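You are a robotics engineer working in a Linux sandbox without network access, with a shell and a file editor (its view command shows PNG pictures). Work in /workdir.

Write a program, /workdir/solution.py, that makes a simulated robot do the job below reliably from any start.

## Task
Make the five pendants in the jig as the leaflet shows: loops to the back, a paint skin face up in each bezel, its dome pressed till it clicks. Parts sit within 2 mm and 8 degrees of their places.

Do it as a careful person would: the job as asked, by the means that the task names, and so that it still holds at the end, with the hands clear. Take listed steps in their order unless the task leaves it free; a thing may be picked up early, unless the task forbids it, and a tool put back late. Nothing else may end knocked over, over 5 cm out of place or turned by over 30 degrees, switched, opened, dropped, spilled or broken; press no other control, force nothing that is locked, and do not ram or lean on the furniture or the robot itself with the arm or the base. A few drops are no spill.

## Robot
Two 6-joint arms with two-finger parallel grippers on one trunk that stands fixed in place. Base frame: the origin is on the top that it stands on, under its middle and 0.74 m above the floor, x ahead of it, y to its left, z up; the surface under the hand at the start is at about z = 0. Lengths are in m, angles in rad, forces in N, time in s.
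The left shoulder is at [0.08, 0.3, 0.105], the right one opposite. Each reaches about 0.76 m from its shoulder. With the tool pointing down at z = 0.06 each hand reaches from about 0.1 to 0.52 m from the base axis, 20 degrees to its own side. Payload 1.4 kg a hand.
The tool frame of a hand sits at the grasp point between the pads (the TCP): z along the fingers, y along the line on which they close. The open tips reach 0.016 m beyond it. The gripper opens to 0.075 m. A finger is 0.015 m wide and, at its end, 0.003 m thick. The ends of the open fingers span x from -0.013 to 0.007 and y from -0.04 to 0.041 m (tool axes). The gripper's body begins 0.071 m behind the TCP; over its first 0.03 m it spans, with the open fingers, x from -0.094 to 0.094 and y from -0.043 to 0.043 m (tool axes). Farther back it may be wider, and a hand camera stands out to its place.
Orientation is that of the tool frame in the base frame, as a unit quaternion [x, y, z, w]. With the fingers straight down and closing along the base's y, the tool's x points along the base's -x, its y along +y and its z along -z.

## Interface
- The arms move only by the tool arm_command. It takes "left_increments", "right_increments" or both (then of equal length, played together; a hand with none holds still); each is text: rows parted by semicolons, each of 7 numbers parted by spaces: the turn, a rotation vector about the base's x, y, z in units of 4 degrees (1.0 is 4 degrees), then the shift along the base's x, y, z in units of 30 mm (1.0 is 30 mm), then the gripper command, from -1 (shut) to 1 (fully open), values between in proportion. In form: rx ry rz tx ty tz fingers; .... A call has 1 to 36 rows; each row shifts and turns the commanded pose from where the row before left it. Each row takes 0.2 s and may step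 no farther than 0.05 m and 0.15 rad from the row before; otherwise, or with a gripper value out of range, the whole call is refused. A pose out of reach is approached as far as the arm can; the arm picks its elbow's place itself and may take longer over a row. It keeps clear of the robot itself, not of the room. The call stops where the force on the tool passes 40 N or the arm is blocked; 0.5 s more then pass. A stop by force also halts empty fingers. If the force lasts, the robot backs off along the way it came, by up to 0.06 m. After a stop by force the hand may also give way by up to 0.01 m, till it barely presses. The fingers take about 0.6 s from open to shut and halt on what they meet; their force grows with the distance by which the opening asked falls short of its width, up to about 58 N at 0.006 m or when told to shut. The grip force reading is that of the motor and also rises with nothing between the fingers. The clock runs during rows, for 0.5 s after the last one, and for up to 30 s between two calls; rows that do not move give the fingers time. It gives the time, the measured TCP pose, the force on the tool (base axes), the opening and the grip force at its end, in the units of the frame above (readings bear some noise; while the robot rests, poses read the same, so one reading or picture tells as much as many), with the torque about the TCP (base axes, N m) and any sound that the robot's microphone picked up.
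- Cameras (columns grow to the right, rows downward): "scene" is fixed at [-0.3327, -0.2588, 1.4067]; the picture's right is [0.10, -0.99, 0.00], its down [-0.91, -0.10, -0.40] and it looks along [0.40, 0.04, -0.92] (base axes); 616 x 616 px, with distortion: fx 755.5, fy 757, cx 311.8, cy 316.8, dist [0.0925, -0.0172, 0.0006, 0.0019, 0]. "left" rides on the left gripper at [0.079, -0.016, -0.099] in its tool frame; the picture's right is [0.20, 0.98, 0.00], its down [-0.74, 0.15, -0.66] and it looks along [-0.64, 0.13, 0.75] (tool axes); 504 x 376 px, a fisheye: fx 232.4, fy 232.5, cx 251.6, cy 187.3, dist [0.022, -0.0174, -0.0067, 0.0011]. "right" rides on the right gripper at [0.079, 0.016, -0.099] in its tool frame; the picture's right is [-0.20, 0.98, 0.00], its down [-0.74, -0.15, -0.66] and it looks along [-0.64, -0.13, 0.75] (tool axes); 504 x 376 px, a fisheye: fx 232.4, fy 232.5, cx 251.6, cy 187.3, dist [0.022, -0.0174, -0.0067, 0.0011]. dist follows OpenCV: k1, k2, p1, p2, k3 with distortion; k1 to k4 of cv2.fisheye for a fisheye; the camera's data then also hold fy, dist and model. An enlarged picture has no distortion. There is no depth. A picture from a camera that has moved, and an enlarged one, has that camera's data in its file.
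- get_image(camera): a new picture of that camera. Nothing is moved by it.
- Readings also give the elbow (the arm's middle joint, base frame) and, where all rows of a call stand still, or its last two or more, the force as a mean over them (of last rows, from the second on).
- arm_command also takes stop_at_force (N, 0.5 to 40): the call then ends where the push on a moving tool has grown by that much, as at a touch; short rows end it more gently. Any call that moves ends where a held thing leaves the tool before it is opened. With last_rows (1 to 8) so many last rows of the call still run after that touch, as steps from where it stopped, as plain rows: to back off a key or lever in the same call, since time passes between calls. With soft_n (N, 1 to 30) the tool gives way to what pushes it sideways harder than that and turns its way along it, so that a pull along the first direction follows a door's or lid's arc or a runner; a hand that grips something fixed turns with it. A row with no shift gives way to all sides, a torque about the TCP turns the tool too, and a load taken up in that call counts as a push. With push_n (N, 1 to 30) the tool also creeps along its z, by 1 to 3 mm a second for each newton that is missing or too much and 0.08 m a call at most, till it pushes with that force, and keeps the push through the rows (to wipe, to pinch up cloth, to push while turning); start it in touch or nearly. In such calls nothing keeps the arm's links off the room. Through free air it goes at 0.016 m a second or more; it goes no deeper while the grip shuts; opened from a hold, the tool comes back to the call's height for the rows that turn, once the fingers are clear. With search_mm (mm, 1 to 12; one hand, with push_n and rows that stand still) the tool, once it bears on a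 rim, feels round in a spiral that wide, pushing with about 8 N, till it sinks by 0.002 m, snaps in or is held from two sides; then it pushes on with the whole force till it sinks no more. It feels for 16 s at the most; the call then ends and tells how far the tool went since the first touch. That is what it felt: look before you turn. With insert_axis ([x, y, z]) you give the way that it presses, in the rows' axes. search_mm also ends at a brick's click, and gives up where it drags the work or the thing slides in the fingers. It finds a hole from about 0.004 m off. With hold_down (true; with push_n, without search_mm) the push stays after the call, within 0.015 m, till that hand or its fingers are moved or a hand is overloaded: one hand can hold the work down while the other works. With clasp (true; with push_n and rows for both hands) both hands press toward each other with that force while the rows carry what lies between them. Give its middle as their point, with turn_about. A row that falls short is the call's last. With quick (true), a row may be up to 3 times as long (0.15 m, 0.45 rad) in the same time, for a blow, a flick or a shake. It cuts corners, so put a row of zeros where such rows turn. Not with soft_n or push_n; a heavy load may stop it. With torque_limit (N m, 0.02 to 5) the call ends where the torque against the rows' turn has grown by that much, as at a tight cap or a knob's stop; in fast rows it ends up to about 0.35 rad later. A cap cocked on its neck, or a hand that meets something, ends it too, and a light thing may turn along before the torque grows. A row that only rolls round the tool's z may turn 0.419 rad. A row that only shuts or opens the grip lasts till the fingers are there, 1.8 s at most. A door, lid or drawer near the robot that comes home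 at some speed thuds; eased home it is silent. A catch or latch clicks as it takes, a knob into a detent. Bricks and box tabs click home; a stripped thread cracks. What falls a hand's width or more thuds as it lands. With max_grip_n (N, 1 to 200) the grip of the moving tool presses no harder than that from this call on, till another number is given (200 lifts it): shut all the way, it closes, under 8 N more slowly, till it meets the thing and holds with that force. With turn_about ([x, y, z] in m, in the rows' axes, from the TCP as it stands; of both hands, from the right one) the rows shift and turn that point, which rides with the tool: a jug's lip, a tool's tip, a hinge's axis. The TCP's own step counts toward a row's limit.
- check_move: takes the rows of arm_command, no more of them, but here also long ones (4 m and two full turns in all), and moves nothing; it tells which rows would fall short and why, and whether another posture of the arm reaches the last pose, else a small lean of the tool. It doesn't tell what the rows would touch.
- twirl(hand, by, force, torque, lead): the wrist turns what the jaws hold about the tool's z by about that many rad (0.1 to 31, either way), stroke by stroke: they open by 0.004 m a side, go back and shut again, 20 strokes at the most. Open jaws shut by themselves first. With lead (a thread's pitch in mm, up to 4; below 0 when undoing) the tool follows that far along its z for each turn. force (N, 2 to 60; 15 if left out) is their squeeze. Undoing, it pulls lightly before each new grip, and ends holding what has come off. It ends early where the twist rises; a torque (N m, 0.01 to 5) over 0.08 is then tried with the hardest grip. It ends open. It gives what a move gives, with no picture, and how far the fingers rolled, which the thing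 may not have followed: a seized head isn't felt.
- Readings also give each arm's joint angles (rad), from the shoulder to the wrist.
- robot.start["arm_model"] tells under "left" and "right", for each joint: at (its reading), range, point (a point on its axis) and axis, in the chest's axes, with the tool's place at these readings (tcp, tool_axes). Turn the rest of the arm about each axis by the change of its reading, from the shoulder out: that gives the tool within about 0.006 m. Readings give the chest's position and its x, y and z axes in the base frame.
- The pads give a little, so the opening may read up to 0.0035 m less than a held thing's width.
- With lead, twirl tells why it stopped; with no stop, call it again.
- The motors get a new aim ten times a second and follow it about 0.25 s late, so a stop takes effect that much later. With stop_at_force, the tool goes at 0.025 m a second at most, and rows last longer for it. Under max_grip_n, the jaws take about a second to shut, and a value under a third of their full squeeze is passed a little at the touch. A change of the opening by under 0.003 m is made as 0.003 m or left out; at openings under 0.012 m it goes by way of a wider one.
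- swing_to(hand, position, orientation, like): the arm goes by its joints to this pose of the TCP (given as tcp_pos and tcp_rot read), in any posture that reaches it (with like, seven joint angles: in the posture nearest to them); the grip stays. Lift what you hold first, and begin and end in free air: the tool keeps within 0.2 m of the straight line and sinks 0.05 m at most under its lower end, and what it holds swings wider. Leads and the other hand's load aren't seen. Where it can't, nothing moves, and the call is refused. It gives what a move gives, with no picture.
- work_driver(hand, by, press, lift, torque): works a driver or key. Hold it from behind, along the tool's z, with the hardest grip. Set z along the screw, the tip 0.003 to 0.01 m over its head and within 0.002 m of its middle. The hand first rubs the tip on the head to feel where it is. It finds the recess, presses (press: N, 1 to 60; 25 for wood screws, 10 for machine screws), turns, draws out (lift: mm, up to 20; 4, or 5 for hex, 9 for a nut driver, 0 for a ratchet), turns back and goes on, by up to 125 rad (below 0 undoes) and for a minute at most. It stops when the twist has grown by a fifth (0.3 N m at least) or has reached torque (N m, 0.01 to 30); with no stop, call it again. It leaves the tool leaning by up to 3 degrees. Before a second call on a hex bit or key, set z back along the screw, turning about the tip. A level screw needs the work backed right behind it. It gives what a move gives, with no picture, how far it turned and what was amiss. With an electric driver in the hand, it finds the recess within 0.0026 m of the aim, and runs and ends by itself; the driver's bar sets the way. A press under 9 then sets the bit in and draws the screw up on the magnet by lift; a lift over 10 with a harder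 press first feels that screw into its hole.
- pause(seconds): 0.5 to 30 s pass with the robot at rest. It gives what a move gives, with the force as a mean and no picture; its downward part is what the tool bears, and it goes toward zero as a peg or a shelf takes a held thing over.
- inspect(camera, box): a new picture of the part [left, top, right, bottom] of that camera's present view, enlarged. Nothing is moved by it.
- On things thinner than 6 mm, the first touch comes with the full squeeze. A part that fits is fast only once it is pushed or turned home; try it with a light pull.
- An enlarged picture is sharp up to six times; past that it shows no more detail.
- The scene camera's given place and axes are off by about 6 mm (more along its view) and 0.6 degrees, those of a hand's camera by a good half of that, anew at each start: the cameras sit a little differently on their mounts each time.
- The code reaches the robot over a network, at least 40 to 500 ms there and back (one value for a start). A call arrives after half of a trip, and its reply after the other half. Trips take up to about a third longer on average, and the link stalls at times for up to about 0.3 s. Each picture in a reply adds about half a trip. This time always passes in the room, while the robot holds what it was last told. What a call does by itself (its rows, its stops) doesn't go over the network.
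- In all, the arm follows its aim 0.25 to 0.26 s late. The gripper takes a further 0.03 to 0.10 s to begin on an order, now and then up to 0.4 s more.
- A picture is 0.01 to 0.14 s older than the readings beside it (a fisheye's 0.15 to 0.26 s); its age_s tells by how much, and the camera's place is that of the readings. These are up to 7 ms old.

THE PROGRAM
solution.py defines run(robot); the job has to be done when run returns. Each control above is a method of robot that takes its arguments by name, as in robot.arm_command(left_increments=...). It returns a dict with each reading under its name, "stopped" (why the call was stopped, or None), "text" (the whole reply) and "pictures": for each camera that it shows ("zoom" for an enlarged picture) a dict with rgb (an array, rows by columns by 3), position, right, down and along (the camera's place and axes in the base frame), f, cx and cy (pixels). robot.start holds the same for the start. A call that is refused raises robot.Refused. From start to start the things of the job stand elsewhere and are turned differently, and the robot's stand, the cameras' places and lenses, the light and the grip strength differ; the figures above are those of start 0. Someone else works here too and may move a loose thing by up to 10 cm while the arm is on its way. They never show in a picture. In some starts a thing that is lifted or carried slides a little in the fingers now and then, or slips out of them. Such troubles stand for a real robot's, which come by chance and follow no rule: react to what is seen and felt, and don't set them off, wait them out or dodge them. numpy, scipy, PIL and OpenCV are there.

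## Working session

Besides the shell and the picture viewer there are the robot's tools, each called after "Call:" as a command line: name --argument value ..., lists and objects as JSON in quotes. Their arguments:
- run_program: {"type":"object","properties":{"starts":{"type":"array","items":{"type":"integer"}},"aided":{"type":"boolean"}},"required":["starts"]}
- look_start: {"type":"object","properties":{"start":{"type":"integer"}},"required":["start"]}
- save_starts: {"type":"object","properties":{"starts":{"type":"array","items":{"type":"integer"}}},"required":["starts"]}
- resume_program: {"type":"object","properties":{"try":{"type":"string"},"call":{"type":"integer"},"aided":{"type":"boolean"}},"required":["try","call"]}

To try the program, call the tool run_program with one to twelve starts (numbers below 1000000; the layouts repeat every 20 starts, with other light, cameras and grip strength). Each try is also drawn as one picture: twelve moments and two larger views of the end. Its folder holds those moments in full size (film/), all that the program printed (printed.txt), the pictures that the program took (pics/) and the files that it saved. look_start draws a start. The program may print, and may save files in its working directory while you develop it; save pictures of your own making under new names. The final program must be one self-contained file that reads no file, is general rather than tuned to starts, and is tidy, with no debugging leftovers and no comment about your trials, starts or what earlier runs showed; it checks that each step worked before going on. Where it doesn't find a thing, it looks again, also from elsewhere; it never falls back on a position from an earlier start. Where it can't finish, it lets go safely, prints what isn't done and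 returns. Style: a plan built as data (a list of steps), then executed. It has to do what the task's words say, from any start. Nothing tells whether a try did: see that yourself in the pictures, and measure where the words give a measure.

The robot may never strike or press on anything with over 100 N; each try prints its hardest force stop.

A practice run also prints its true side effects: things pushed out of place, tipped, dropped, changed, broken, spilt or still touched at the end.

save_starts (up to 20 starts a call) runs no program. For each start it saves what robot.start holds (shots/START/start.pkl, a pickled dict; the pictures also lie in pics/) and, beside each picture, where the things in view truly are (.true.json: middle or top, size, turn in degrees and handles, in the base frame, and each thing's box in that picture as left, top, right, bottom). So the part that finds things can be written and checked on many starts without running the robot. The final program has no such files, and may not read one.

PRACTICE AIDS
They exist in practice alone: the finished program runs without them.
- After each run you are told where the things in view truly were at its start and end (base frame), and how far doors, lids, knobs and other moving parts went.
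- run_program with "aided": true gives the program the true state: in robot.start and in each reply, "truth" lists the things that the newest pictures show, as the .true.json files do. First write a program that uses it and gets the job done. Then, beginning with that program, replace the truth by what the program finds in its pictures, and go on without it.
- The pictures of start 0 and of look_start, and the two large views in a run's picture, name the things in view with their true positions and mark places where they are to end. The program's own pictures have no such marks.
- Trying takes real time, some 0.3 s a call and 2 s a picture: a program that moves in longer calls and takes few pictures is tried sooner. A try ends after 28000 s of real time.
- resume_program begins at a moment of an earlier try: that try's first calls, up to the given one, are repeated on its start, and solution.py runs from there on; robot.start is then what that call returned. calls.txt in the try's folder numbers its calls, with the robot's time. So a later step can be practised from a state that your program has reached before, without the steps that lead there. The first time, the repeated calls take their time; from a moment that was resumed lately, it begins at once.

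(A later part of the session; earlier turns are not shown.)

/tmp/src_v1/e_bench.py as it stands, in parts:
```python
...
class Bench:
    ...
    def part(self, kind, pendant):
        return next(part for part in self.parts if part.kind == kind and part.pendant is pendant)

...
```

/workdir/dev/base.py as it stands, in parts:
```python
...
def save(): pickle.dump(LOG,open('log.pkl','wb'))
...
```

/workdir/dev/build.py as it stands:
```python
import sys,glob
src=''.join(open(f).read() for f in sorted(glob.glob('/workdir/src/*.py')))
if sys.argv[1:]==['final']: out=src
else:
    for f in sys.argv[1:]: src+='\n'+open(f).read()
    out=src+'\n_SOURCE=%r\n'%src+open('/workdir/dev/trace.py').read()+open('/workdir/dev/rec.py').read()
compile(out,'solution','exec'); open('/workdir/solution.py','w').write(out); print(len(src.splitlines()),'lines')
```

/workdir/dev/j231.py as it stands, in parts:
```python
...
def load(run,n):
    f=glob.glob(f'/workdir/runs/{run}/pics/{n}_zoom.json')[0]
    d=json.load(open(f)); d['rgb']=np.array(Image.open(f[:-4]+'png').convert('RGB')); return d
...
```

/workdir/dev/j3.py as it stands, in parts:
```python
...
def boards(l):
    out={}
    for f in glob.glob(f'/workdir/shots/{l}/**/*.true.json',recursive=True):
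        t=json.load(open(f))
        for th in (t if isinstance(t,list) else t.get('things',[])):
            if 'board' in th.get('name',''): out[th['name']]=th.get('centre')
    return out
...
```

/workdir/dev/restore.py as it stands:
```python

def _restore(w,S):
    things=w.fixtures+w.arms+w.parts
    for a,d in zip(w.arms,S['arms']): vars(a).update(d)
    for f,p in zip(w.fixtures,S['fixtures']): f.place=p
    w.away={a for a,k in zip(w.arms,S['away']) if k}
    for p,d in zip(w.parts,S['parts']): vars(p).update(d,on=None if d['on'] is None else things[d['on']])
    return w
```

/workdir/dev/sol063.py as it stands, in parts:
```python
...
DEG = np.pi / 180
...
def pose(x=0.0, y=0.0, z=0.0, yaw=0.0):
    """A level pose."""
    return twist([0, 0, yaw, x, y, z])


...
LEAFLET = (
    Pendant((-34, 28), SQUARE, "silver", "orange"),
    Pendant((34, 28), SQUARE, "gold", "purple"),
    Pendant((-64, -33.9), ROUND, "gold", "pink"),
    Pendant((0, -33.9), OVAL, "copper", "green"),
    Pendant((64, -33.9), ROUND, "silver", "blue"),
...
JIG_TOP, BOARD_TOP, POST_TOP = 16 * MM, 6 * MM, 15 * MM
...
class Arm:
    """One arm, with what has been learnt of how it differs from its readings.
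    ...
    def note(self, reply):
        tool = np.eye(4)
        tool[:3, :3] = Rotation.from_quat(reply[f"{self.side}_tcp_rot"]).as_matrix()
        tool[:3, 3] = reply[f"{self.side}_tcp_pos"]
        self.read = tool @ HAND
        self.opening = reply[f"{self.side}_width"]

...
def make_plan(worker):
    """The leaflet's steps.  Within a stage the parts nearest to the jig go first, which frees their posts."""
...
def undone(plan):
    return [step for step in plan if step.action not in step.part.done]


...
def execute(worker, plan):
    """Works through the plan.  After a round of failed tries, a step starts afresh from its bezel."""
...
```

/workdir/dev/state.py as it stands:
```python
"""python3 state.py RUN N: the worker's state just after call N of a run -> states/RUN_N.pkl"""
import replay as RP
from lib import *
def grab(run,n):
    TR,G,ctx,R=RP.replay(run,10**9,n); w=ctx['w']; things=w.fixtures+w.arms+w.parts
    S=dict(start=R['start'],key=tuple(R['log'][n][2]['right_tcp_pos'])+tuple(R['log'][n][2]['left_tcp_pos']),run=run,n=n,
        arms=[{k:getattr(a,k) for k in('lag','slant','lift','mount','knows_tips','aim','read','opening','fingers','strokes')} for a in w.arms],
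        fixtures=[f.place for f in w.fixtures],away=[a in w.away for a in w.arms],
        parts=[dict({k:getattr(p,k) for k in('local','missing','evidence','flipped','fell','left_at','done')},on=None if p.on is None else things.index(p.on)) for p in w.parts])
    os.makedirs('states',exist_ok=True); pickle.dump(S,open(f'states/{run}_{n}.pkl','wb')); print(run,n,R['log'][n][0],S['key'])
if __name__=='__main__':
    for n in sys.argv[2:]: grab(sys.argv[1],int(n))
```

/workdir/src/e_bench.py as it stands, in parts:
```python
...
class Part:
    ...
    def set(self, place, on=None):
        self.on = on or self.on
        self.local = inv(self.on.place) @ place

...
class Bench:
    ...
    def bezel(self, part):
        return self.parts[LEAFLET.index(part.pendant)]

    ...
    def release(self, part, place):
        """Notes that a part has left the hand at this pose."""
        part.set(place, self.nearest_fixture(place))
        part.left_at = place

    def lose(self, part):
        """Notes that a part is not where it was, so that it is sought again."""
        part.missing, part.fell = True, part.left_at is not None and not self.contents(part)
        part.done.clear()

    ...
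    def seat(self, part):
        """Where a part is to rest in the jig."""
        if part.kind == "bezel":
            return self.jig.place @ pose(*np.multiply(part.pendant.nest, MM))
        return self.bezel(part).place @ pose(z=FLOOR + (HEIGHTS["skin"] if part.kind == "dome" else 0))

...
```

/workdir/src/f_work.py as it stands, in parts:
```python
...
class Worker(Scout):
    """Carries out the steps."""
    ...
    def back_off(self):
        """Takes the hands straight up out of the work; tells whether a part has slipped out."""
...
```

```bash
cd /workdir/dev && cat xr.py && cat st.sh && tail -22 ../runs/063_start220/calls.txt | tr '\n' ';' && cd ../runs/063_start220 && python3 - <<'E'
import glob,json
fs=sorted(glob.glob('pics/*_zoom.json'),key=lambda f:int(f.split('/')[-1].split('_')[0]))
for f in fs[-6:]:
    d=json.load(open(f)); print(f[5:-10],[round(v,2) for v in d['position']],int(d['f']),end=' | ')
E
```

```text
# resume from a saved state; stops when the step for the stray part is done, or after CAP calls
import glob as _glob, pickle as _pk
exec(open('/workdir/dev/restore.py').read())
CAP=190
def run(robot):
    now=np.r_[robot.start['right_tcp_pos'],robot.start['left_tcp_pos']]
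    S=min((_pk.load(open(f,'rb')) for f in _glob.glob('/workdir/dev/states/*.pkl')),key=lambda S:abs(now-S['key']).max())
    print('state',S['run'],S['n'],abs(now-S['key']).max().round(4))
    assert abs(now-S['key']).max()<0.003
    robot.start=S['start']; w=_restore(Worker(robot),S); part=w.held() or next((p for p in w.parts if p.missing),None) or next(p for p in w.parts if p.left_at is not None and not p.done and p.name=='clear oval dome' or p.name=='clear oval dome'); w.back_off()
    plan=[s for s in make_plan(w) if s.part is part and s.action!='check']
    p0=Arm.play
    def play(s,*a,**k):
        if len(robot.log)>CAP: raise SystemError('cap')
        return p0(s,*a,**k)
    Arm.play=play
    try: execute(w,plan)
    except SystemError: print('Not done: cap')
    print('Not done:' if undone(plan) else 'DONE',part.name,len(robot.log))
export OMP_NUM_THREADS=1
python3 state.py "$@" 2>&1 | tail -1
251 449.3 s inspect;252 455.6 s arm_command;253 455.7 s inspect;254 455.9 s inspect;255 459.3 s inspect;256 461.7 s inspect;257 464.1 s inspect;258 466.6 s inspect;259 467.1 s check_move;260 467.2 s check_move;261 470.8 s arm_command;262 475.0 s arm_command;263 475.1 s inspect;264 475.4 s inspect;265 475.7 s check_move;266 475.9 s check_move;267 481.3 s arm_command;268 485.5 s arm_command;269 485.6 s inspect;270 485.9 s inspect;271 486.2 s check_move;272 486.4 s check_move;294 [0.25, -0.28, 0.22] 594 | 295 [0.25, -0.28, 0.22] 498 | 300 [0.22, -0.26, 0.18] 203 | 301 [0.22, -0.26, 0.18] 795 | 306 [0.33, -0.24, 0.18] 242 | 307 [0.33, -0.24, 0.18] 726 | 
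```

Call:
save_starts --starts '[220]'

```text
shots/220: start.pkl, pics/000_scene.true.json, pics/000_right.true.json, pics/000_left.true.json
```

```bash
cd /workdir/dev && cat > x17.py <<'E'

import pickle as _pk
def run(robot):
    now=robot.start; robot.start=_pk.load(open('/workdir/shots/220/start.pkl','rb'))
    w=Worker(robot)
    for a in w.arms: a.note(now); a.aim=a.read
    w.jig.place=pose(0.2645,-0.28,JIG_TOP,-np.pi/2)
    w.boards[0].place=pose(0.2535,0.011,0,-109*DEG); w.boards[1].place=pose(0.1805,-0.5405,0,-83*DEG)
    P={p.name+str(LEAFLET.index(p.pendant)):p for p in w.parts}
    for p in w.parts[:5]: p.set(w.seat(p),w.jig); p.missing=False; p.done.add('seat')
    for p in w.parts[5:10]:
        if p.colour in('orange','pink'): p.set(w.seat(p),w.bezel(p)); p.missing=False; p.done.add('seat')
        if p.colour=='green': p.set(pose(.296,.034,POST_TOP,-114*DEG),w.boards[0]); p.missing=False
        if p.colour=='blue': p.set(pose(.319,.1,POST_TOP,-114*DEG),w.boards[0]); p.missing=False
        if p.colour=='purple': part=p; w.release(p,pose(.29,-.25,.07,-np.pi/2)); w.lose(p)
    for p,xy in zip(w.parts[10:],((.131,-.441),(.148,-.58),(.139,-.51),(.222,-.571),(.157,-.649))): p.set(pose(*xy,POST_TOP,-80*DEG),w.boards[1]); p.missing=False
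    w.back_off()
    plan=[s for s in make_plan(w) if s.part is part and s.action!='check']
    p0=Arm.play
    def play(s,*a,**k):
        if len(robot.log)>130: raise SystemError('cap')
        return p0(s,*a,**k)
    Arm.play=play
    try: execute(w,plan)
    except SystemError: print('Not done: cap')
    print('Not done:' if undone(plan) else 'DONE',part.name,len(robot.log))
E
cd .. && python3 dev/build.py dev/x17.py
```

```text
2226 lines
```

Call:
resume_program --try "063_start220" --call 253 --aided false

```text
start 220: the program ran to its end; ended at 565 s after 65 calls; force stops 0; side effects: none; picture: runs/066_start220/film.png
truly, at the start (base frame, m): round bezel middle [0.184, -0.075, 0.02], turned -101.0 degrees; round paint skin middle [0.204, -0.432, 0.016], turned -93.0 degrees; oval bezel middle [0.253, 0.122, 0.02], turned -115.0 degrees; oval paint skin middle [0.296, 0.034, 0.016], turned -114.0 degrees; round bezel middle [0.254, -0.1, 0.02], turned -105.0 degrees; round paint skin middle [0.319, 0.1, 0.016], turned -109.0 degrees; square bezel middle [0.207, -0.009, 0.02], turned -102.0 degrees; square paint skin middle [0.213, -0.501, 0.016], turned -78.0 degrees; square bezel middle [0.229, 0.056, 0.02], turned -121.0 degrees; square paint skin middle [0.273, -0.032, 0.016], turned -99.0 degrees; round glass dome middle [0.139, -0.51, 0.021], turned -91.0 degrees; oval glass dome middle [0.222, -0.571, 0.021], turned -87.0 degrees; round glass dome middle [0.157, -0.649, 0.021], turned -83.0 degrees; square glass dome middle [0.131, -0.441, 0.021], turned -79.0 degrees; square glass dome middle [0.148, -0.58, 0.021], turned -75.0 degrees; leaflet middle [0.506, -0.311, 0.133], turned -98.0 degrees
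truly, at the end (base frame, m): round bezel middle [0.235, -0.216, 0.021], turned -91.0 degrees; round paint skin middle [0.231, -0.216, 0.019], turned -92.0 degrees; oval bezel middle [0.235, -0.28, 0.021], turned -90.0 degrees; oval paint skin middle [0.296, 0.034, 0.016], turned -114.0 degrees; round bezel middle [0.235, -0.344, 0.021], turned -90.0 degrees; round paint skin middle [0.319, 0.1, 0.016], turned -109.0 degrees; square bezel middle [0.297, -0.246, 0.021], turned -90.0 degrees; square paint skin middle [0.293, -0.246, 0.019], turned -90.0 degrees; square bezel middle [0.297, -0.314, 0.021], turned -90.0 degrees; square paint skin middle [0.293, -0.314, 0.019], turned 90.0 degrees; round glass dome middle [0.139, -0.51, 0.021], turned -91.0 degrees; oval glass dome middle [0.222, -0.571, 0.021], turned -87.0 degrees; round glass dome middle [0.157, -0.649, 0.021], turned -83.0 degrees; square glass dome middle [0.131, -0.441, 0.021], turned -79.0 degrees; square glass dome middle [0.148, -0.58, 0.021], turned -75.0 degrees; leaflet middle [0.506, -0.311, 0.133], turned -98.0 degrees
DONE purple square skin 65
```

```bash
cd /workdir && python3 dev/build.py final && cp solution.py keep/064/solution_final.py && md5sum solution.py
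```

```text
2199 lines
ea32aab257141eec2d90c99ef516259e  solution.py
```

Call:
run_program --starts '[232,233,234,236,239,242,244,246,247,248,250,257]' --aided false

```text
start 232: the program ran to its end; ended at 1171 s after 557 calls; force stops 0; side effects: none; picture: runs/067_start232/film.png
truly, at the start (base frame, m): round bezel middle [0.175, -0.075, 0.02], turned -80.0 degrees; round paint skin middle [0.22, -0.451, 0.016], turned -71.0 degrees; oval bezel middle [0.167, 0.134, 0.02], turned -94.0 degrees; oval paint skin middle [0.24, 0.067, 0.016], turned -93.0 degrees; round bezel middle [0.249, -0.073, 0.02], turned -84.0 degrees; round paint skin middle [0.237, 0.137, 0.016], turned -88.0 degrees; square bezel middle [0.172, -0.005, 0.02], turned -81.0 degrees; square paint skin middle [0.254, -0.512, 0.016], turned -56.0 degrees; square bezel middle [0.17, 0.063, 0.02], turned -100.0 degrees; square paint skin middle [0.242, -0.003, 0.016], turned -78.0 degrees; round glass dome middle [0.19, -0.548, 0.021], turned -69.0 degrees; oval glass dome middle [0.289, -0.573, 0.021], turned -65.0 degrees; round glass dome middle [0.259, -0.67, 0.021], turned -61.0 degrees; square glass dome middle [0.156, -0.487, 0.021], turned -57.0 degrees; square glass dome middle [0.224, -0.609, 0.021], turned -53.0 degrees; leaflet middle [0.507, -0.183, 0.133], turned -96.0 degrees
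truly, at the end (base frame, m): round bezel middle [0.235, -0.216, 0.021], turned -91.0 degrees; round paint skin middle [0.23, -0.216, 0.019], turned -73.0 degrees; oval bezel middle [0.235, -0.28, 0.021], turned -91.0 degrees; oval paint skin middle [0.231, -0.28, 0.019], turned -89.0 degrees; round bezel middle [0.235, -0.344, 0.021], turned -91.0 degrees; round paint skin middle [0.231, -0.344, 0.019], turned -45.0 degrees; square bezel middle [0.297, -0.246, 0.021], turned -89.0 degrees; square paint skin middle [0.292, -0.246, 0.019], turned -89.0 degrees; square bezel middle [0.297, -0.314, 0.021], turned -90.0 degrees; square paint skin middle [0.292, -0.314, 0.019], turned -92.0 degrees; round glass dome middle [0.231, -0.344, 0.027], turned -69.0 degrees; oval glass dome middle [0.231, -0.28, 0.027], turned -91.0 degrees; round glass dome middle [0.23, -0.216, 0.027], turned -16.0 degrees; square glass dome middle [0.293, -0.246, 0.027], turned -90.0 degrees; square glass dome middle [0.293, -0.314, 0.027], turned -91.0 degrees; leaflet middle [0.507, -0.183, 0.133], turned -96.0 degrees

start 233: the program ran to its end; ended at 924 s after 521 calls; force stops 0; side effects: none; picture: runs/067_start233/film.png
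truly, at the start (base frame, m): round bezel middle [0.212, -0.109, 0.02], turned -81.0 degrees; round paint skin middle [0.28, -0.468, 0.016], turned -118.0 degrees; oval bezel middle [0.21, 0.1, 0.02], turned -95.0 degrees; oval paint skin middle [0.281, 0.031, 0.016], turned -94.0 degrees; round bezel middle [0.286, -0.108, 0.02], turned -85.0 degrees; round paint skin middle [0.28, 0.101, 0.016], turned -89.0 degrees; square bezel middle [0.211, -0.039, 0.02], turned -82.0 degrees; square paint skin middle [0.259, -0.534, 0.016], turned -103.0 degrees; square bezel middle [0.211, 0.03, 0.02], turned -101.0 degrees; square paint skin middle [0.281, -0.039, 0.016], turned -79.0 degrees; round glass dome middle [0.188, -0.512, 0.021], turned -116.0 degrees; oval glass dome middle [0.237, -0.601, 0.021], turned -112.0 degrees; round glass dome middle [0.146, -0.645, 0.021], turned -108.0 degrees; square glass dome middle [0.21, -0.445, 0.021], turned -104.0 degrees; square glass dome middle [0.167, -0.578, 0.021], turned -100.0 degrees; leaflet middle [0.486, -0.341, 0.133], turned -96.0 degrees
truly, at the end (base frame, m): round bezel middle [0.234, -0.216, 0.021], turned -90.0 degrees; round paint skin middle [0.23, -0.216, 0.019], turned -117.0 degrees; oval bezel middle [0.235, -0.28, 0.021], turned -90.0 degrees; oval paint skin middle [0.231, -0.28, 0.019], turned -90.0 degrees; round bezel middle [0.235, -0.344, 0.021], turned -91.0 degrees; round paint skin middle [0.231, -0.344, 0.019], turned -107.0 degrees; square bezel middle [0.297, -0.246, 0.021], turned -89.0 degrees; square paint skin middle [0.292, -0.246, 0.019], turned -90.0 degrees; square bezel middle [0.297, -0.314, 0.021], turned -90.0 degrees; square paint skin middle [0.292, -0.313, 0.019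], turned -90.0 degrees; round glass dome middle [0.23, -0.216, 0.027], turned -118.0 degrees; oval glass dome middle [0.23, -0.28, 0.027], turned -89.0 degrees; round glass dome middle [0.231, -0.344, 0.027], turned -107.0 degrees; square glass dome middle [0.292, -0.246, 0.027], turned -90.0 degrees; square glass dome middle [0.292, -0.314, 0.027], turned -91.0 degrees; leaflet middle [0.486, -0.341, 0.133], turned -96.0 degrees
To seat the blue round skin: the right hand does not settle where it should.

start 234: the program ran to its end; ended at 1116 s after 610 calls; force stops 0; side effects: none; picture: runs/067_start234/film.png
truly, at the start (base frame, m): round bezel middle [0.136, -0.075, 0.02], turned -87.0 degrees; round paint skin middle [0.306, -0.462, 0.016], turned -107.0 degrees; oval bezel middle [0.153, 0.133, 0.02], turned -101.0 degrees; oval paint skin middle [0.217, 0.058, 0.016], turned -100.0 degrees; round bezel middle [0.21, -0.081, 0.02], turned -91.0 degrees; round paint skin middle [0.222, 0.128, 0.016], turned -95.0 degrees; square bezel middle [0.141, -0.005, 0.02], turned -88.0 degrees; square paint skin middle [0.297, -0.531, 0.016], turned -92.0 degrees; square bezel middle [0.147, 0.063, 0.02], turned -107.0 degrees; square paint skin middle [0.211, -0.011, 0.016], turned -85.0 degrees; round glass dome middle [0.224, -0.522, 0.021], turned -105.0 degrees; oval glass dome middle [0.288, -0.6, 0.021], turned -101.0 degrees; round glass dome middle [0.206, -0.661, 0.021], turned -97.0 degrees; square glass dome middle [0.232, -0.452, 0.021], turned -93.0 degrees; square glass dome middle [0.215, -0.591, 0.021], turned -89.0 degrees; leaflet middle [0.507, -0.322, 0.133], turned -93.0 degrees
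truly, at the end (base frame, m): round bezel middle [0.235, -0.216, 0.021], turned -89.0 degrees; round paint skin middle [0.23, -0.216, 0.019], turned -104.0 degrees; oval bezel middle [0.235, -0.28, 0.021], turned -90.0 degrees; oval paint skin middle [0.231, -0.28, 0.019], turned -90.0 degrees; round bezel middle [0.235, -0.344, 0.021], turned -90.0 degrees; round paint skin middle [0.23, -0.344, 0.019], turned -47.0 degrees; square bezel middle [0.297, -0.246, 0.021], turned -90.0 degrees; square paint skin middle [0.292, -0.246, 0.019], turned -90.0 degrees; square bezel middle [0.297, -0.314, 0.021], turned -90.0 degrees; square paint skin middle [0.293, -0.314, 0.019], turned -91.0 degrees; round glass dome middle [0.23, -0.216, 0.027], turned -103.0 degrees; oval glass dome middle [0.231, -0.28, 0.027], turned -89.0 degrees; round glass dome middle [0.231, -0.344, 0.027], turned -97.0 degrees; square glass dome middle [0.292, -0.246, 0.027], turned -91.0 degrees; square glass dome middle [0.292, -0.314, 0.027], turned -90.0 degrees; leaflet middle [0.507, -0.322, 0.133], turned -93.0 degrees
To seat the blue round skin: the right hand does not settle where it should.
To seat the blue round skin: the right hand does not settle where it should.
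To seat the blue round skin: the right hand does not settle where it should.

start 236: the program ran to its end; ended at 965 s after 517 calls; force stops 0; side effects: none; picture: runs/067_start236/film.png
truly, at the start (base frame, m): round bezel middle [0.188, -0.093, 0.02], turned -69.0 degrees; round paint skin middle [0.285, -0.478, 0.016], turned -124.0 degrees; oval bezel middle [0.143, 0.111, 0.02], turned -83.0 degrees; oval paint skin middle [0.226, 0.059, 0.016], turned -82.0 degrees; round bezel middle [0.261, -0.077, 0.02], turned -73.0 degrees; round paint skin middle [0.211, 0.127, 0.016], turned -77.0 degrees; square bezel middle [0.173, -0.024, 0.02], turned -70.0 degrees; square paint skin middle [0.256, -0.542, 0.016], turned -109.0 degrees; square bezel middle [0.158, 0.043, 0.02], turned -89.0 degrees; square paint skin middle [0.241, -0.01, 0.016], turned -67.0 degrees; round glass dome middle [0.189, -0.511, 0.021], turned -122.0 degrees; oval glass dome middle [0.228, -0.605, 0.021], turned -118.0 degrees; round glass dome middle [0.131, -0.639, 0.021], turned -114.0 degrees; square glass dome middle [0.218, -0.447, 0.021], turned -110.0 degrees; square glass dome middle [0.16, -0.575, 0.021], turned -106.0 degrees; dome board middle [0.208, -0.558, 0.008], turned -114.0 degrees
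truly, at the end (base frame, m): round bezel middle [0.234, -0.216, 0.021], turned -90.0 degrees; round paint skin middle [0.23, -0.216, 0.019], turned -126.0 degrees; oval bezel middle [0.235, -0.28, 0.021], turned -91.0 degrees; oval paint skin middle [0.231, -0.281, 0.019], turned -91.0 degrees; round bezel middle [0.235, -0.344, 0.021], turned -90.0 degrees; round paint skin middle [0.231, -0.344, 0.019], turned -166.0 degrees; square bezel middle [0.297, -0.246, 0.021], turned -90.0 degrees; square paint skin middle [0.293, -0.246, 0.019], turned 0.0 degrees; square bezel middle [0.297, -0.314, 0.021], turned -89.0 degrees; square paint skin middle [0.293, -0.314, 0.019], turned -89.0 degrees; round glass dome middle [0.23, -0.216, 0.027], turned -124.0 degrees; oval glass dome middle [0.231, -0.28, 0.027], turned -90.0 degrees; round glass dome middle [0.231, -0.344, 0.027], turned -115.0 degrees; square glass dome middle [0.293, -0.246, 0.027], turned 180.0 degrees; square glass dome middle [0.293, -0.314, 0.027], turned -89.0 degrees; leaflet middle [0.469, -0.242, 0.133], turned -98.0 degrees

start 239: the program ran to its end; ended at 887 s after 453 calls; force stops 0; side effects: none; picture: runs/067_start239/film.png
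truly, at the start (base frame, m): round bezel middle [0.131, -0.055, 0.02], turned -101.0 degrees; round paint skin middle [0.292, -0.483, 0.016], turned -115.0 degrees; oval bezel middle [0.2, 0.142, 0.02], turned -115.0 degrees; oval paint skin middle [0.243, 0.053, 0.016], turned -114.0 degrees; round bezel middle [0.2, -0.08, 0.02], turned -105.0 degrees; round paint skin middle [0.266, 0.119, 0.016], turned -109.0 degrees; square bezel middle [0.154, 0.011, 0.02], turned -102.0 degrees; square paint skin middle [0.274, -0.55, 0.016], turned -100.0 degrees; square bezel middle [0.176, 0.075, 0.02], turned -121.0 degrees; square paint skin middle [0.22, -0.013, 0.016], turned -99.0 degrees; round glass dome middle [0.202, -0.531, 0.021], turned -113.0 degrees; oval glass dome middle [0.255, -0.618, 0.021], turned -109.0 degrees; round glass dome middle [0.166, -0.666, 0.021], turned -105.0 degrees; square glass dome middle [0.22, -0.464, 0.021], turned -101.0 degrees; square glass dome middle [0.184, -0.599, 0.021], turned -97.0 degrees; leaflet middle [0.516, -0.254, 0.133], turned -99.0 degrees
truly, at the end (base frame, m): round bezel middle [0.234, -0.216, 0.021], turned -91.0 degrees; round paint skin middle [0.23, -0.216, 0.019], turned -117.0 degrees; oval bezel middle [0.234, -0.28, 0.021], turned -90.0 degrees; oval paint skin middle [0.23, -0.28, 0.019], turned -91.0 degrees; round bezel middle [0.235, -0.344, 0.021], turned -92.0 degrees; round paint skin middle [0.231, -0.344, 0.019], turned -160.0 degrees; square bezel middle [0.297, -0.246, 0.021], turned -90.0 degrees; square paint skin middle [0.292, -0.246, 0.019], turned -91.0 degrees; square bezel middle [0.297, -0.314, 0.021], turned -90.0 degrees; square paint skin middle [0.292, -0.314, 0.019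], turned -90.0 degrees; round glass dome middle [0.231, -0.344, 0.027], turned -112.0 degrees; oval glass dome middle [0.23, -0.28, 0.027], turned -90.0 degrees; round glass dome middle [0.23, -0.216, 0.027], turned -106.0 degrees; square glass dome middle [0.293, -0.246, 0.027], turned -90.0 degrees; square glass dome middle [0.292, -0.314, 0.027], turned -91.0 degrees; leaflet middle [0.516, -0.254, 0.133], turned -99.0 degrees

start 242: the program ran to its end; ended at 972 s after 438 calls; force stops 0; side effects: none; picture: runs/067_start242/film.png
truly, at the start (base frame, m): round bezel middle [0.167, 0.409, 0.02], turned -63.0 degrees; round paint skin middle [0.234, 0.047, 0.016], turned -112.0 degrees; oval bezel middle [0.098, 0.606, 0.02], turned -77.0 degrees; oval paint skin middle [0.187, 0.564, 0.016], turned -76.0 degrees; round bezel middle [0.237, 0.433, 0.02], turned -67.0 degrees; round paint skin middle [0.164, 0.63, 0.016], turned -71.0 degrees; square bezel middle [0.144, 0.475, 0.02], turned -64.0 degrees; square paint skin middle [0.219, -0.022, 0.016], turned -97.0 degrees; square bezel middle [0.121, 0.54, 0.02], turned -83.0 degrees; square paint skin middle [0.21, 0.498, 0.016], turned -61.0 degrees; round glass dome middle [0.147, -0.006, 0.021], turned -110.0 degrees; oval glass dome middle [0.204, -0.09, 0.021], turned -106.0 degrees; round glass dome middle [0.117, -0.143, 0.021], turned -102.0 degrees; square glass dome middle [0.162, 0.063, 0.021], turned -98.0 degrees; square glass dome middle [0.132, -0.074, 0.021], turned -94.0 degrees; leaflet middle [0.515, 0.315, 0.133], turned -96.0 degrees
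truly, at the end (base frame, m): round bezel middle [0.235, 0.284, 0.021], turned -89.0 degrees; round paint skin middle [0.231, 0.283, 0.019], turned -111.0 degrees; oval bezel middle [0.235, 0.22, 0.021], turned -89.0 degrees; oval paint skin middle [0.23, 0.22, 0.019], turned -90.0 degrees; round bezel middle [0.235, 0.156, 0.021], turned -89.0 degrees; round paint skin middle [0.23, 0.156, 0.019], turned -70.0 degrees; square bezel middle [0.297, 0.254, 0.021], turned -90.0 degrees; square paint skin middle [0.293, 0.254, 0.019], turned -90.0 degrees; square bezel middle [0.297, 0.186, 0.021], turned -90.0 degrees; square paint skin middle [0.292, 0.186, 0.019], turned -89.0 degrees; round glass dome middle [0.231, 0.156, 0.027], turned -109.0 degrees; oval glass dome middle [0.231, 0.22, 0.027], turned -90.0 degrees; round glass dome middle [0.231, 0.283, 0.027], turned -12.0 degrees; square glass dome middle [0.293, 0.254, 0.027], turned -90.0 degrees; square glass dome middle [0.292, 0.186, 0.027], turned -90.0 degrees; leaflet middle [0.515, 0.315, 0.133], turned -96.0 degrees

start 244: the program ran to its end; ended at 888 s after 459 calls; force stops 0; side effects: none; picture: runs/067_start244/film.png
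truly, at the start (base frame, m): round bezel middle [0.173, -0.118, 0.02], turned -87.0 degrees; round paint skin middle [0.287, -0.5, 0.016], turned -126.0 degrees; oval bezel middle [0.193, 0.09, 0.02], turned -101.0 degrees; oval paint skin middle [0.256, 0.014, 0.016], turned -100.0 degrees; round bezel middle [0.247, -0.126, 0.02], turned -91.0 degrees; round paint skin middle [0.263, 0.084, 0.016], turned -95.0 degrees; square bezel middle [0.18, -0.049, 0.02], turned -88.0 degrees; square paint skin middle [0.257, -0.563, 0.016], turned -111.0 degrees; square bezel middle [0.186, 0.02, 0.02], turned -107.0 degrees; square paint skin middle [0.25, -0.056, 0.016], turned -85.0 degrees; round glass dome middle [0.19, -0.531, 0.021], turned -124.0 degrees; oval glass dome middle [0.227, -0.626, 0.021], turned -120.0 degrees; round glass dome middle [0.13, -0.658, 0.021], turned -116.0 degrees; square glass dome middle [0.22, -0.468, 0.021], turned -112.0 degrees; square glass dome middle [0.16, -0.595, 0.021], turned -108.0 degrees; leaflet middle [0.523, -0.254, 0.133], turned -85.0 degrees
truly, at the end (base frame, m): round bezel middle [0.235, -0.216, 0.021], turned -90.0 degrees; round paint skin middle [0.23, -0.216, 0.019], turned -126.0 degrees; oval bezel middle [0.235, -0.28, 0.021], turned -92.0 degrees; oval paint skin middle [0.23, -0.28, 0.019], turned -93.0 degrees; round bezel middle [0.235, -0.344, 0.021], turned -91.0 degrees; round paint skin middle [0.23, -0.344, 0.019], turned -140.0 degrees; square bezel middle [0.297, -0.246, 0.021], turned -90.0 degrees; square paint skin middle [0.292, -0.246, 0.019], turned -88.0 degrees; square bezel middle [0.297, -0.314, 0.021], turned -90.0 degrees; square paint skin middle [0.292, -0.314, 0.019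], turned -90.0 degrees; round glass dome middle [0.23, -0.344, 0.027], turned -122.0 degrees; oval glass dome middle [0.231, -0.28, 0.027], turned -92.0 degrees; round glass dome middle [0.231, -0.216, 0.027], turned -116.0 degrees; square glass dome middle [0.292, -0.246, 0.027], turned -90.0 degrees; square glass dome middle [0.293, -0.314, 0.027], turned -89.0 degrees; leaflet middle [0.523, -0.254, 0.133], turned -85.0 degrees
To seat the silver square bezel: the right arm was halted: stopped in row 9 (right hand): the held thing left the tool; the commanded pose is now the measured one.

start 246: the program ran to its end; ended at 932 s after 493 calls; force stops 0; side effects: none; picture: runs/067_start246/film.png
truly, at the start (base frame, m): round bezel middle [0.138, -0.082, 0.02], turned -82.0 degrees; round paint skin middle [0.295, -0.461, 0.016], turned -120.0 degrees; oval bezel middle [0.139, 0.127, 0.02], turned -96.0 degrees; oval paint skin middle [0.209, 0.057, 0.016], turned -95.0 degrees; round bezel middle [0.212, -0.083, 0.02], turned -86.0 degrees; round paint skin middle [0.209, 0.127, 0.016], turned -90.0 degrees; square bezel middle [0.138, -0.012, 0.02], turned -83.0 degrees; square paint skin middle [0.271, -0.527, 0.016], turned -105.0 degrees; square bezel middle [0.139, 0.056, 0.02], turned -102.0 degrees; square paint skin middle [0.208, -0.013, 0.016], turned -80.0 degrees; round glass dome middle [0.202, -0.502, 0.021], turned -118.0 degrees; oval glass dome middle [0.248, -0.593, 0.021], turned -114.0 degrees; round glass dome middle [0.154, -0.634, 0.021], turned -110.0 degrees; square glass dome middle [0.225, -0.436, 0.021], turned -106.0 degrees; square glass dome middle [0.178, -0.568, 0.021], turned -102.0 degrees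; leaflet middle [0.501, -0.333, 0.133], turned -85.0 degrees
truly, at the end (base frame, m): round bezel middle [0.235, -0.216, 0.021], turned -91.0 degrees; round paint skin middle [0.231, -0.216, 0.019], turned -120.0 degrees; oval bezel middle [0.235, -0.28, 0.021], turned -89.0 degrees; oval paint skin middle [0.231, -0.28, 0.019], turned -89.0 degrees; round bezel middle [0.235, -0.344, 0.021], turned -90.0 degrees; round paint skin middle [0.231, -0.344, 0.019], turned -121.0 degrees; square bezel middle [0.297, -0.246, 0.021], turned -90.0 degrees; square paint skin middle [0.293, -0.246, 0.019], turned -90.0 degrees; square bezel middle [0.297, -0.314, 0.021], turned -90.0 degrees; square paint skin middle [0.292, -0.314, 0.019], turned -88.0 degrees; round glass dome middle [0.231, -0.344, 0.027], turned -118.0 degrees; oval glass dome middle [0.231, -0.28, 0.027], turned -90.0 degrees; round glass dome middle [0.231, -0.216, 0.027], turned -110.0 degrees; square glass dome middle [0.293, -0.314, 0.027], turned -90.0 degrees; square glass dome middle [0.293, -0.246, 0.027], turned -91.0 degrees; leaflet middle [0.501, -0.333, 0.133], turned -85.0 degrees
To seat the silver square bezel: the right arm was halted: stopped in row 8 (right hand): the held thing left the tool; the commanded pose is now the measured one.
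To seat the clear oval dome: the right arm was halted: stopped in row 8 (right hand): the held thing left the tool; the commanded pose is now the measured one.

start 247: the program ran to its end; ended at 843 s after 464 calls; force stops 0; side effects: none; picture: runs/067_start247/film.png
truly, at the start (base frame, m): round bezel middle [0.193, -0.091, 0.02], turned -68.0 degrees; round paint skin middle [0.277, -0.469, 0.016], turned -116.0 degrees; oval bezel middle [0.143, 0.112, 0.02], turned -82.0 degrees; oval paint skin middle [0.227, 0.061, 0.016], turned -81.0 degrees; round bezel middle [0.265, -0.073, 0.02], turned -72.0 degrees; round paint skin middle [0.21, 0.129, 0.016], turned -76.0 degrees; square bezel middle [0.176, -0.023, 0.02], turned -69.0 degrees; square paint skin middle [0.258, -0.536, 0.016], turned -101.0 degrees; square bezel middle [0.16, 0.044, 0.02], turned -88.0 degrees; square paint skin middle [0.244, -0.006, 0.016], turned -66.0 degrees; round glass dome middle [0.187, -0.516, 0.021], turned -114.0 degrees; oval glass dome middle [0.239, -0.604, 0.021], turned -110.0 degrees; round glass dome middle [0.149, -0.651, 0.021], turned -106.0 degrees; square glass dome middle [0.206, -0.449, 0.021], turned -102.0 degrees; square glass dome middle [0.168, -0.583, 0.021], turned -98.0 degrees; leaflet middle [0.492, -0.397, 0.133], turned -94.0 degrees
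truly, at the end (base frame, m): round bezel middle [0.235, -0.216, 0.021], turned -91.0 degrees; round paint skin middle [0.231, -0.216, 0.019], turned -116.0 degrees; oval bezel middle [0.235, -0.28, 0.021], turned -90.0 degrees; oval paint skin middle [0.23, -0.28, 0.019], turned -86.0 degrees; round bezel middle [0.235, -0.344, 0.021], turned -88.0 degrees; round paint skin middle [0.231, -0.344, 0.019], turned -164.0 degrees; square bezel middle [0.297, -0.246, 0.021], turned -90.0 degrees; square paint skin middle [0.292, -0.246, 0.019], turned -90.0 degrees; square bezel middle [0.297, -0.314, 0.021], turned -89.0 degrees; square paint skin middle [0.292, -0.314, 0.019], turned -87.0 degrees; round glass dome middle [0.231, -0.216, 0.027], turned -112.0 degrees; oval glass dome middle [0.23, -0.28, 0.027], turned -89.0 degrees; round glass dome middle [0.231, -0.344, 0.027], turned -104.0 degrees; square glass dome middle [0.293, -0.246, 0.027], turned -90.0 degrees; square glass dome middle [0.293, -0.314, 0.027], turned -89.0 degrees; leaflet middle [0.492, -0.397, 0.133], turned -94.0 degrees

start 248: the program ran to its end; ended at 1139 s after 545 calls; force stops 0; side effects: none; picture: runs/067_start248/film.png
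truly, at the start (base frame, m): round bezel middle [0.23, -0.087, 0.02], turned -72.0 degrees; round paint skin middle [0.211, -0.463, 0.016], turned -113.0 degrees; oval bezel middle [0.195, 0.119, 0.02], turned -86.0 degrees; oval paint skin middle [0.275, 0.062, 0.016], turned -85.0 degrees; round bezel middle [0.303, -0.075, 0.02], turned -76.0 degrees; round paint skin middle [0.264, 0.131, 0.016], turned -80.0 degrees; square bezel middle [0.218, -0.018, 0.02], turned -73.0 degrees; square paint skin middle [0.195, -0.531, 0.016], turned -98.0 degrees; square bezel middle [0.207, 0.05, 0.02], turned -92.0 degrees; square paint skin middle [0.287, -0.007, 0.016], turned -70.0 degrees; round glass dome middle [0.123, -0.514, 0.021], turned -111.0 degrees; oval glass dome middle [0.179, -0.6, 0.021], turned -107.0 degrees; round glass dome middle [0.091, -0.65, 0.021], turned -103.0 degrees; square glass dome middle [0.139, -0.446, 0.021], turned -99.0 degrees; square glass dome middle [0.107, -0.582, 0.021], turned -95.0 degrees; leaflet middle [0.492, -0.372, 0.133], turned -82.0 degrees
truly, at the end (base frame, m): round bezel middle [0.235, -0.216, 0.021], turned -89.0 degrees; round paint skin middle [0.231, -0.216, 0.019], turned -111.0 degrees; oval bezel middle [0.235, -0.279, 0.021], turned -89.0 degrees; oval paint skin middle [0.231, -0.279, 0.019], turned -89.0 degrees; round bezel middle [0.235, -0.344, 0.021], turned -89.0 degrees; round paint skin middle [0.231, -0.344, 0.019], turned -46.0 degrees; square bezel middle [0.297, -0.246, 0.021], turned -89.0 degrees; square paint skin middle [0.293, -0.247, 0.019], turned -91.0 degrees; square bezel middle [0.297, -0.314, 0.021], turned -90.0 degrees; square paint skin middle [0.293, -0.314, 0.019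], turned -90.0 degrees; round glass dome middle [0.231, -0.216, 0.027], turned -111.0 degrees; oval glass dome middle [0.231, -0.279, 0.027], turned -90.0 degrees; round glass dome middle [0.231, -0.344, 0.027], turned -104.0 degrees; square glass dome middle [0.293, -0.246, 0.027], turned -89.0 degrees; square glass dome middle [0.293, -0.314, 0.027], turned 0.0 degrees; leaflet middle [0.492, -0.372, 0.133], turned -82.0 degrees
To seat the silver square bezel: the right arm was halted: stopped in row 6 (right hand): the held thing left the tool; the commanded pose is now the measured one.
To seat the gold square bezel: the right arm was halted: stopped in row 8 (right hand): the held thing left the tool; the commanded pose is now the measured one.
To seat the clear square dome: the right arm was halted: stopped in row 4 (right hand): the held thing left the tool; the commanded pose is now the measured one.

start 250: the program ran to its end; ended at 1149 s after 561 calls; force stops 0; side effects: none; picture: runs/067_start250/film.png
truly, at the start (base frame, m): round bezel middle [0.149, -0.006, 0.02], turned -92.0 degrees; round paint skin middle [0.284, -0.375, 0.016], turned -88.0 degrees; oval bezel middle [0.184, 0.2, 0.02], turned -106.0 degrees; oval paint skin middle [0.242, 0.12, 0.016], turned -105.0 degrees; round bezel middle [0.222, -0.019, 0.02], turned -96.0 degrees; round paint skin middle [0.253, 0.189, 0.016], turned -100.0 degrees; square bezel middle [0.161, 0.063, 0.02], turned -93.0 degrees; square paint skin middle [0.298, -0.444, 0.016], turned -73.0 degrees; square bezel middle [0.173, 0.131, 0.02], turned -112.0 degrees; square paint skin middle [0.23, 0.051, 0.016], turned -90.0 degrees; round glass dome middle [0.226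, -0.459, 0.021], turned -86.0 degrees; oval glass dome middle [0.312, -0.512, 0.021], turned -82.0 degrees; round glass dome middle [0.254, -0.596, 0.021], turned -78.0 degrees; square glass dome middle [0.211, -0.39, 0.021], turned -74.0 degrees; square glass dome middle [0.24, -0.527, 0.021], turned -70.0 degrees; dome board middle [0.269, -0.486, 0.008], turned -78.0 degrees
truly, at the end (base frame, m): round bezel middle [0.234, -0.116, 0.021], turned -90.0 degrees; round paint skin middle [0.23, -0.116, 0.019], turned -93.0 degrees; oval bezel middle [0.235, -0.18, 0.021], turned -91.0 degrees; oval paint skin middle [0.23, -0.18, 0.019], turned -91.0 degrees; round bezel middle [0.235, -0.244, 0.021], turned -90.0 degrees; round paint skin middle [0.23, -0.244, 0.019], turned -97.0 degrees; square bezel middle [0.297, -0.146, 0.021], turned -91.0 degrees; square paint skin middle [0.292, -0.146, 0.019], turned -90.0 degrees; square bezel middle [0.297, -0.214, 0.021], turned -90.0 degrees; square paint skin middle [0.293, -0.215, 0.019], turned -90.0 degrees; round glass dome middle [0.23, -0.116, 0.027], turned -91.0 degrees; oval glass dome middle [0.23, -0.18, 0.027], turned -93.0 degrees; round glass dome middle [0.23, -0.244, 0.027], turned -83.0 degrees; square glass dome middle [0.293, -0.146, 0.027], turned -91.0 degrees; square glass dome middle [0.293, -0.214, 0.027], turned -91.0 degrees; dome board middle [0.269, -0.486, 0.008], turned -78.0 degrees

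start 257: the program ran to its end; ended at 1560 s after 1007 calls; force stops 0; side effects: none; picture: runs/067_start257/film.png
truly, at the start (base frame, m): round bezel middle [0.26, 0.088, 0.02], turned -81.0 degrees; round paint skin middle [0.231, -0.274, 0.016], turned -101.0 degrees; oval bezel middle [0.259, 0.297, 0.02], turned -95.0 degrees; oval paint skin middle [0.329, 0.228, 0.016], turned -94.0 degrees; round bezel middle [0.335, 0.089, 0.02], turned -85.0 degrees; round paint skin middle [0.329, 0.298, 0.016], turned -89.0 degrees; square bezel middle [0.26, 0.158, 0.02], turned -82.0 degrees; square paint skin middle [0.229, -0.344, 0.016], turned -86.0 degrees; square bezel middle [0.259, 0.227, 0.02], turned -101.0 degrees; square paint skin middle [0.33, 0.158, 0.016], turned -79.0 degrees; oval glass dome middle [0.228, -0.414, 0.021], turned -95.0 degrees; round glass dome middle [0.152, -0.482, 0.021], turned -91.0 degrees; square glass dome middle [0.157, -0.272, 0.021], turned -87.0 degrees; square glass dome middle [0.154, -0.412, 0.021], turned -83.0 degrees; leaflet middle [0.517, -0.176, 0.133], turned -95.0 degrees; bezel board middle [0.292, 0.193, 0.008], turned -89.0 degrees
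truly, at the end (base frame, m): round bezel middle [0.234, -0.016, 0.021], turned -90.0 degrees; round paint skin middle [0.23, -0.016, 0.019], turned -101.0 degrees; oval bezel middle [0.235, -0.08, 0.021], turned -90.0 degrees; oval paint skin middle [0.231, -0.08, 0.019], turned 91.0 degrees; round bezel middle [0.235, -0.144, 0.021], turned -89.0 degrees; round paint skin middle [0.23, -0.144, 0.019], turned -39.0 degrees; square bezel middle [0.297, -0.046, 0.021], turned -89.0 degrees; square paint skin middle [0.292, -0.046, 0.019], turned -88.0 degrees; square bezel middle [0.297, -0.114, 0.021], turned -89.0 degrees; square paint skin middle [0.292, -0.114, 0.019], turned -177.0 degrees; round glass dome middle [0.231, -0.144, 0.027], turned -41.0 degrees; oval glass dome middle [0.231, -0.08, 0.027], turned -89.0 degrees; round glass dome middle [0.23, -0.016, 0.027], turned -92.0 degrees; square glass dome middle [0.293, -0.046, 0.027], turned -89.0 degrees; square glass dome middle [0.293, -0.114, 0.027], turned -89.0 degrees; bezel board middle [0.292, 0.193, 0.008], turned -89.0 degrees
To seat the silver round bezel: the silver round bezel did not come to rest in its seat.
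To seat the silver round bezel: what the fingers meet is not the silver round bezel.
To seat the blue round skin: the left hand does not settle where it should.
```

```bash
cd /workdir/dev && md5sum ../solution.py && python3 - <<'E'
import glob,json
from PIL import Image, ImageDraw
runs=sorted(glob.glob('/workdir/runs/067_start*'))
M=Image.new('RGB',(4*380,3*330))
for i,r in enumerate(runs):
    fs=sorted(glob.glob(r+'/pics/*_zoom.json'),key=lambda f:int(f.split('/')[-1].split('_')[0]))[-10:]
    wide=[f for f in fs if json.load(open(f))['f']<450]
    f=max(wide,key=lambda f:-json.load(open(f))['position'][0])
    im=Image.open(f[:-4]+'png').convert('RGB'); w,h=im.size
    im=im.crop((int(.05*w),int(.05*h),int(.95*w),int(.83*h))).resize((380,330),Image.LANCZOS)
    ImageDraw.Draw(im).text((4,4),r[-3:],fill=(255,0,0)); M.paste(im,(i%4*380,i//4*330))
M.save('a.png')
E
cat ../runs/067_start*/printed.txt | cut -c1-110 | sort | uniq -c
```

```text
ea32aab257141eec2d90c99ef516259e  ../solution.py
      1 To seat the blue round skin: the left hand does not settle where it should.
      4 To seat the blue round skin: the right hand does not settle where it should.
      1 To seat the clear oval dome: the right arm was halted: stopped in row 8 (right hand): the held thing left the 
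      1 To seat the clear square dome: the right arm was halted: stopped in row 4 (right hand): the held thing left th
      1 To seat the gold square bezel: the right arm was halted: stopped in row 8 (right hand): the held thing left th
      1 To seat the silver round bezel: the silver round bezel did not come to rest in its seat.
      1 To seat the silver round bezel: what the fingers meet is not the silver round bezel.
      1 To seat the silver square bezel: the right arm was halted: stopped in row 6 (right hand): the held thing left 
      1 To seat the silver square bezel: the right arm was halted: stopped in row 8 (right hand): the held thing left 
      1 To seat the silver square bezel: the right arm was halted: stopped in row 9 (right hand): the held thing left 
```

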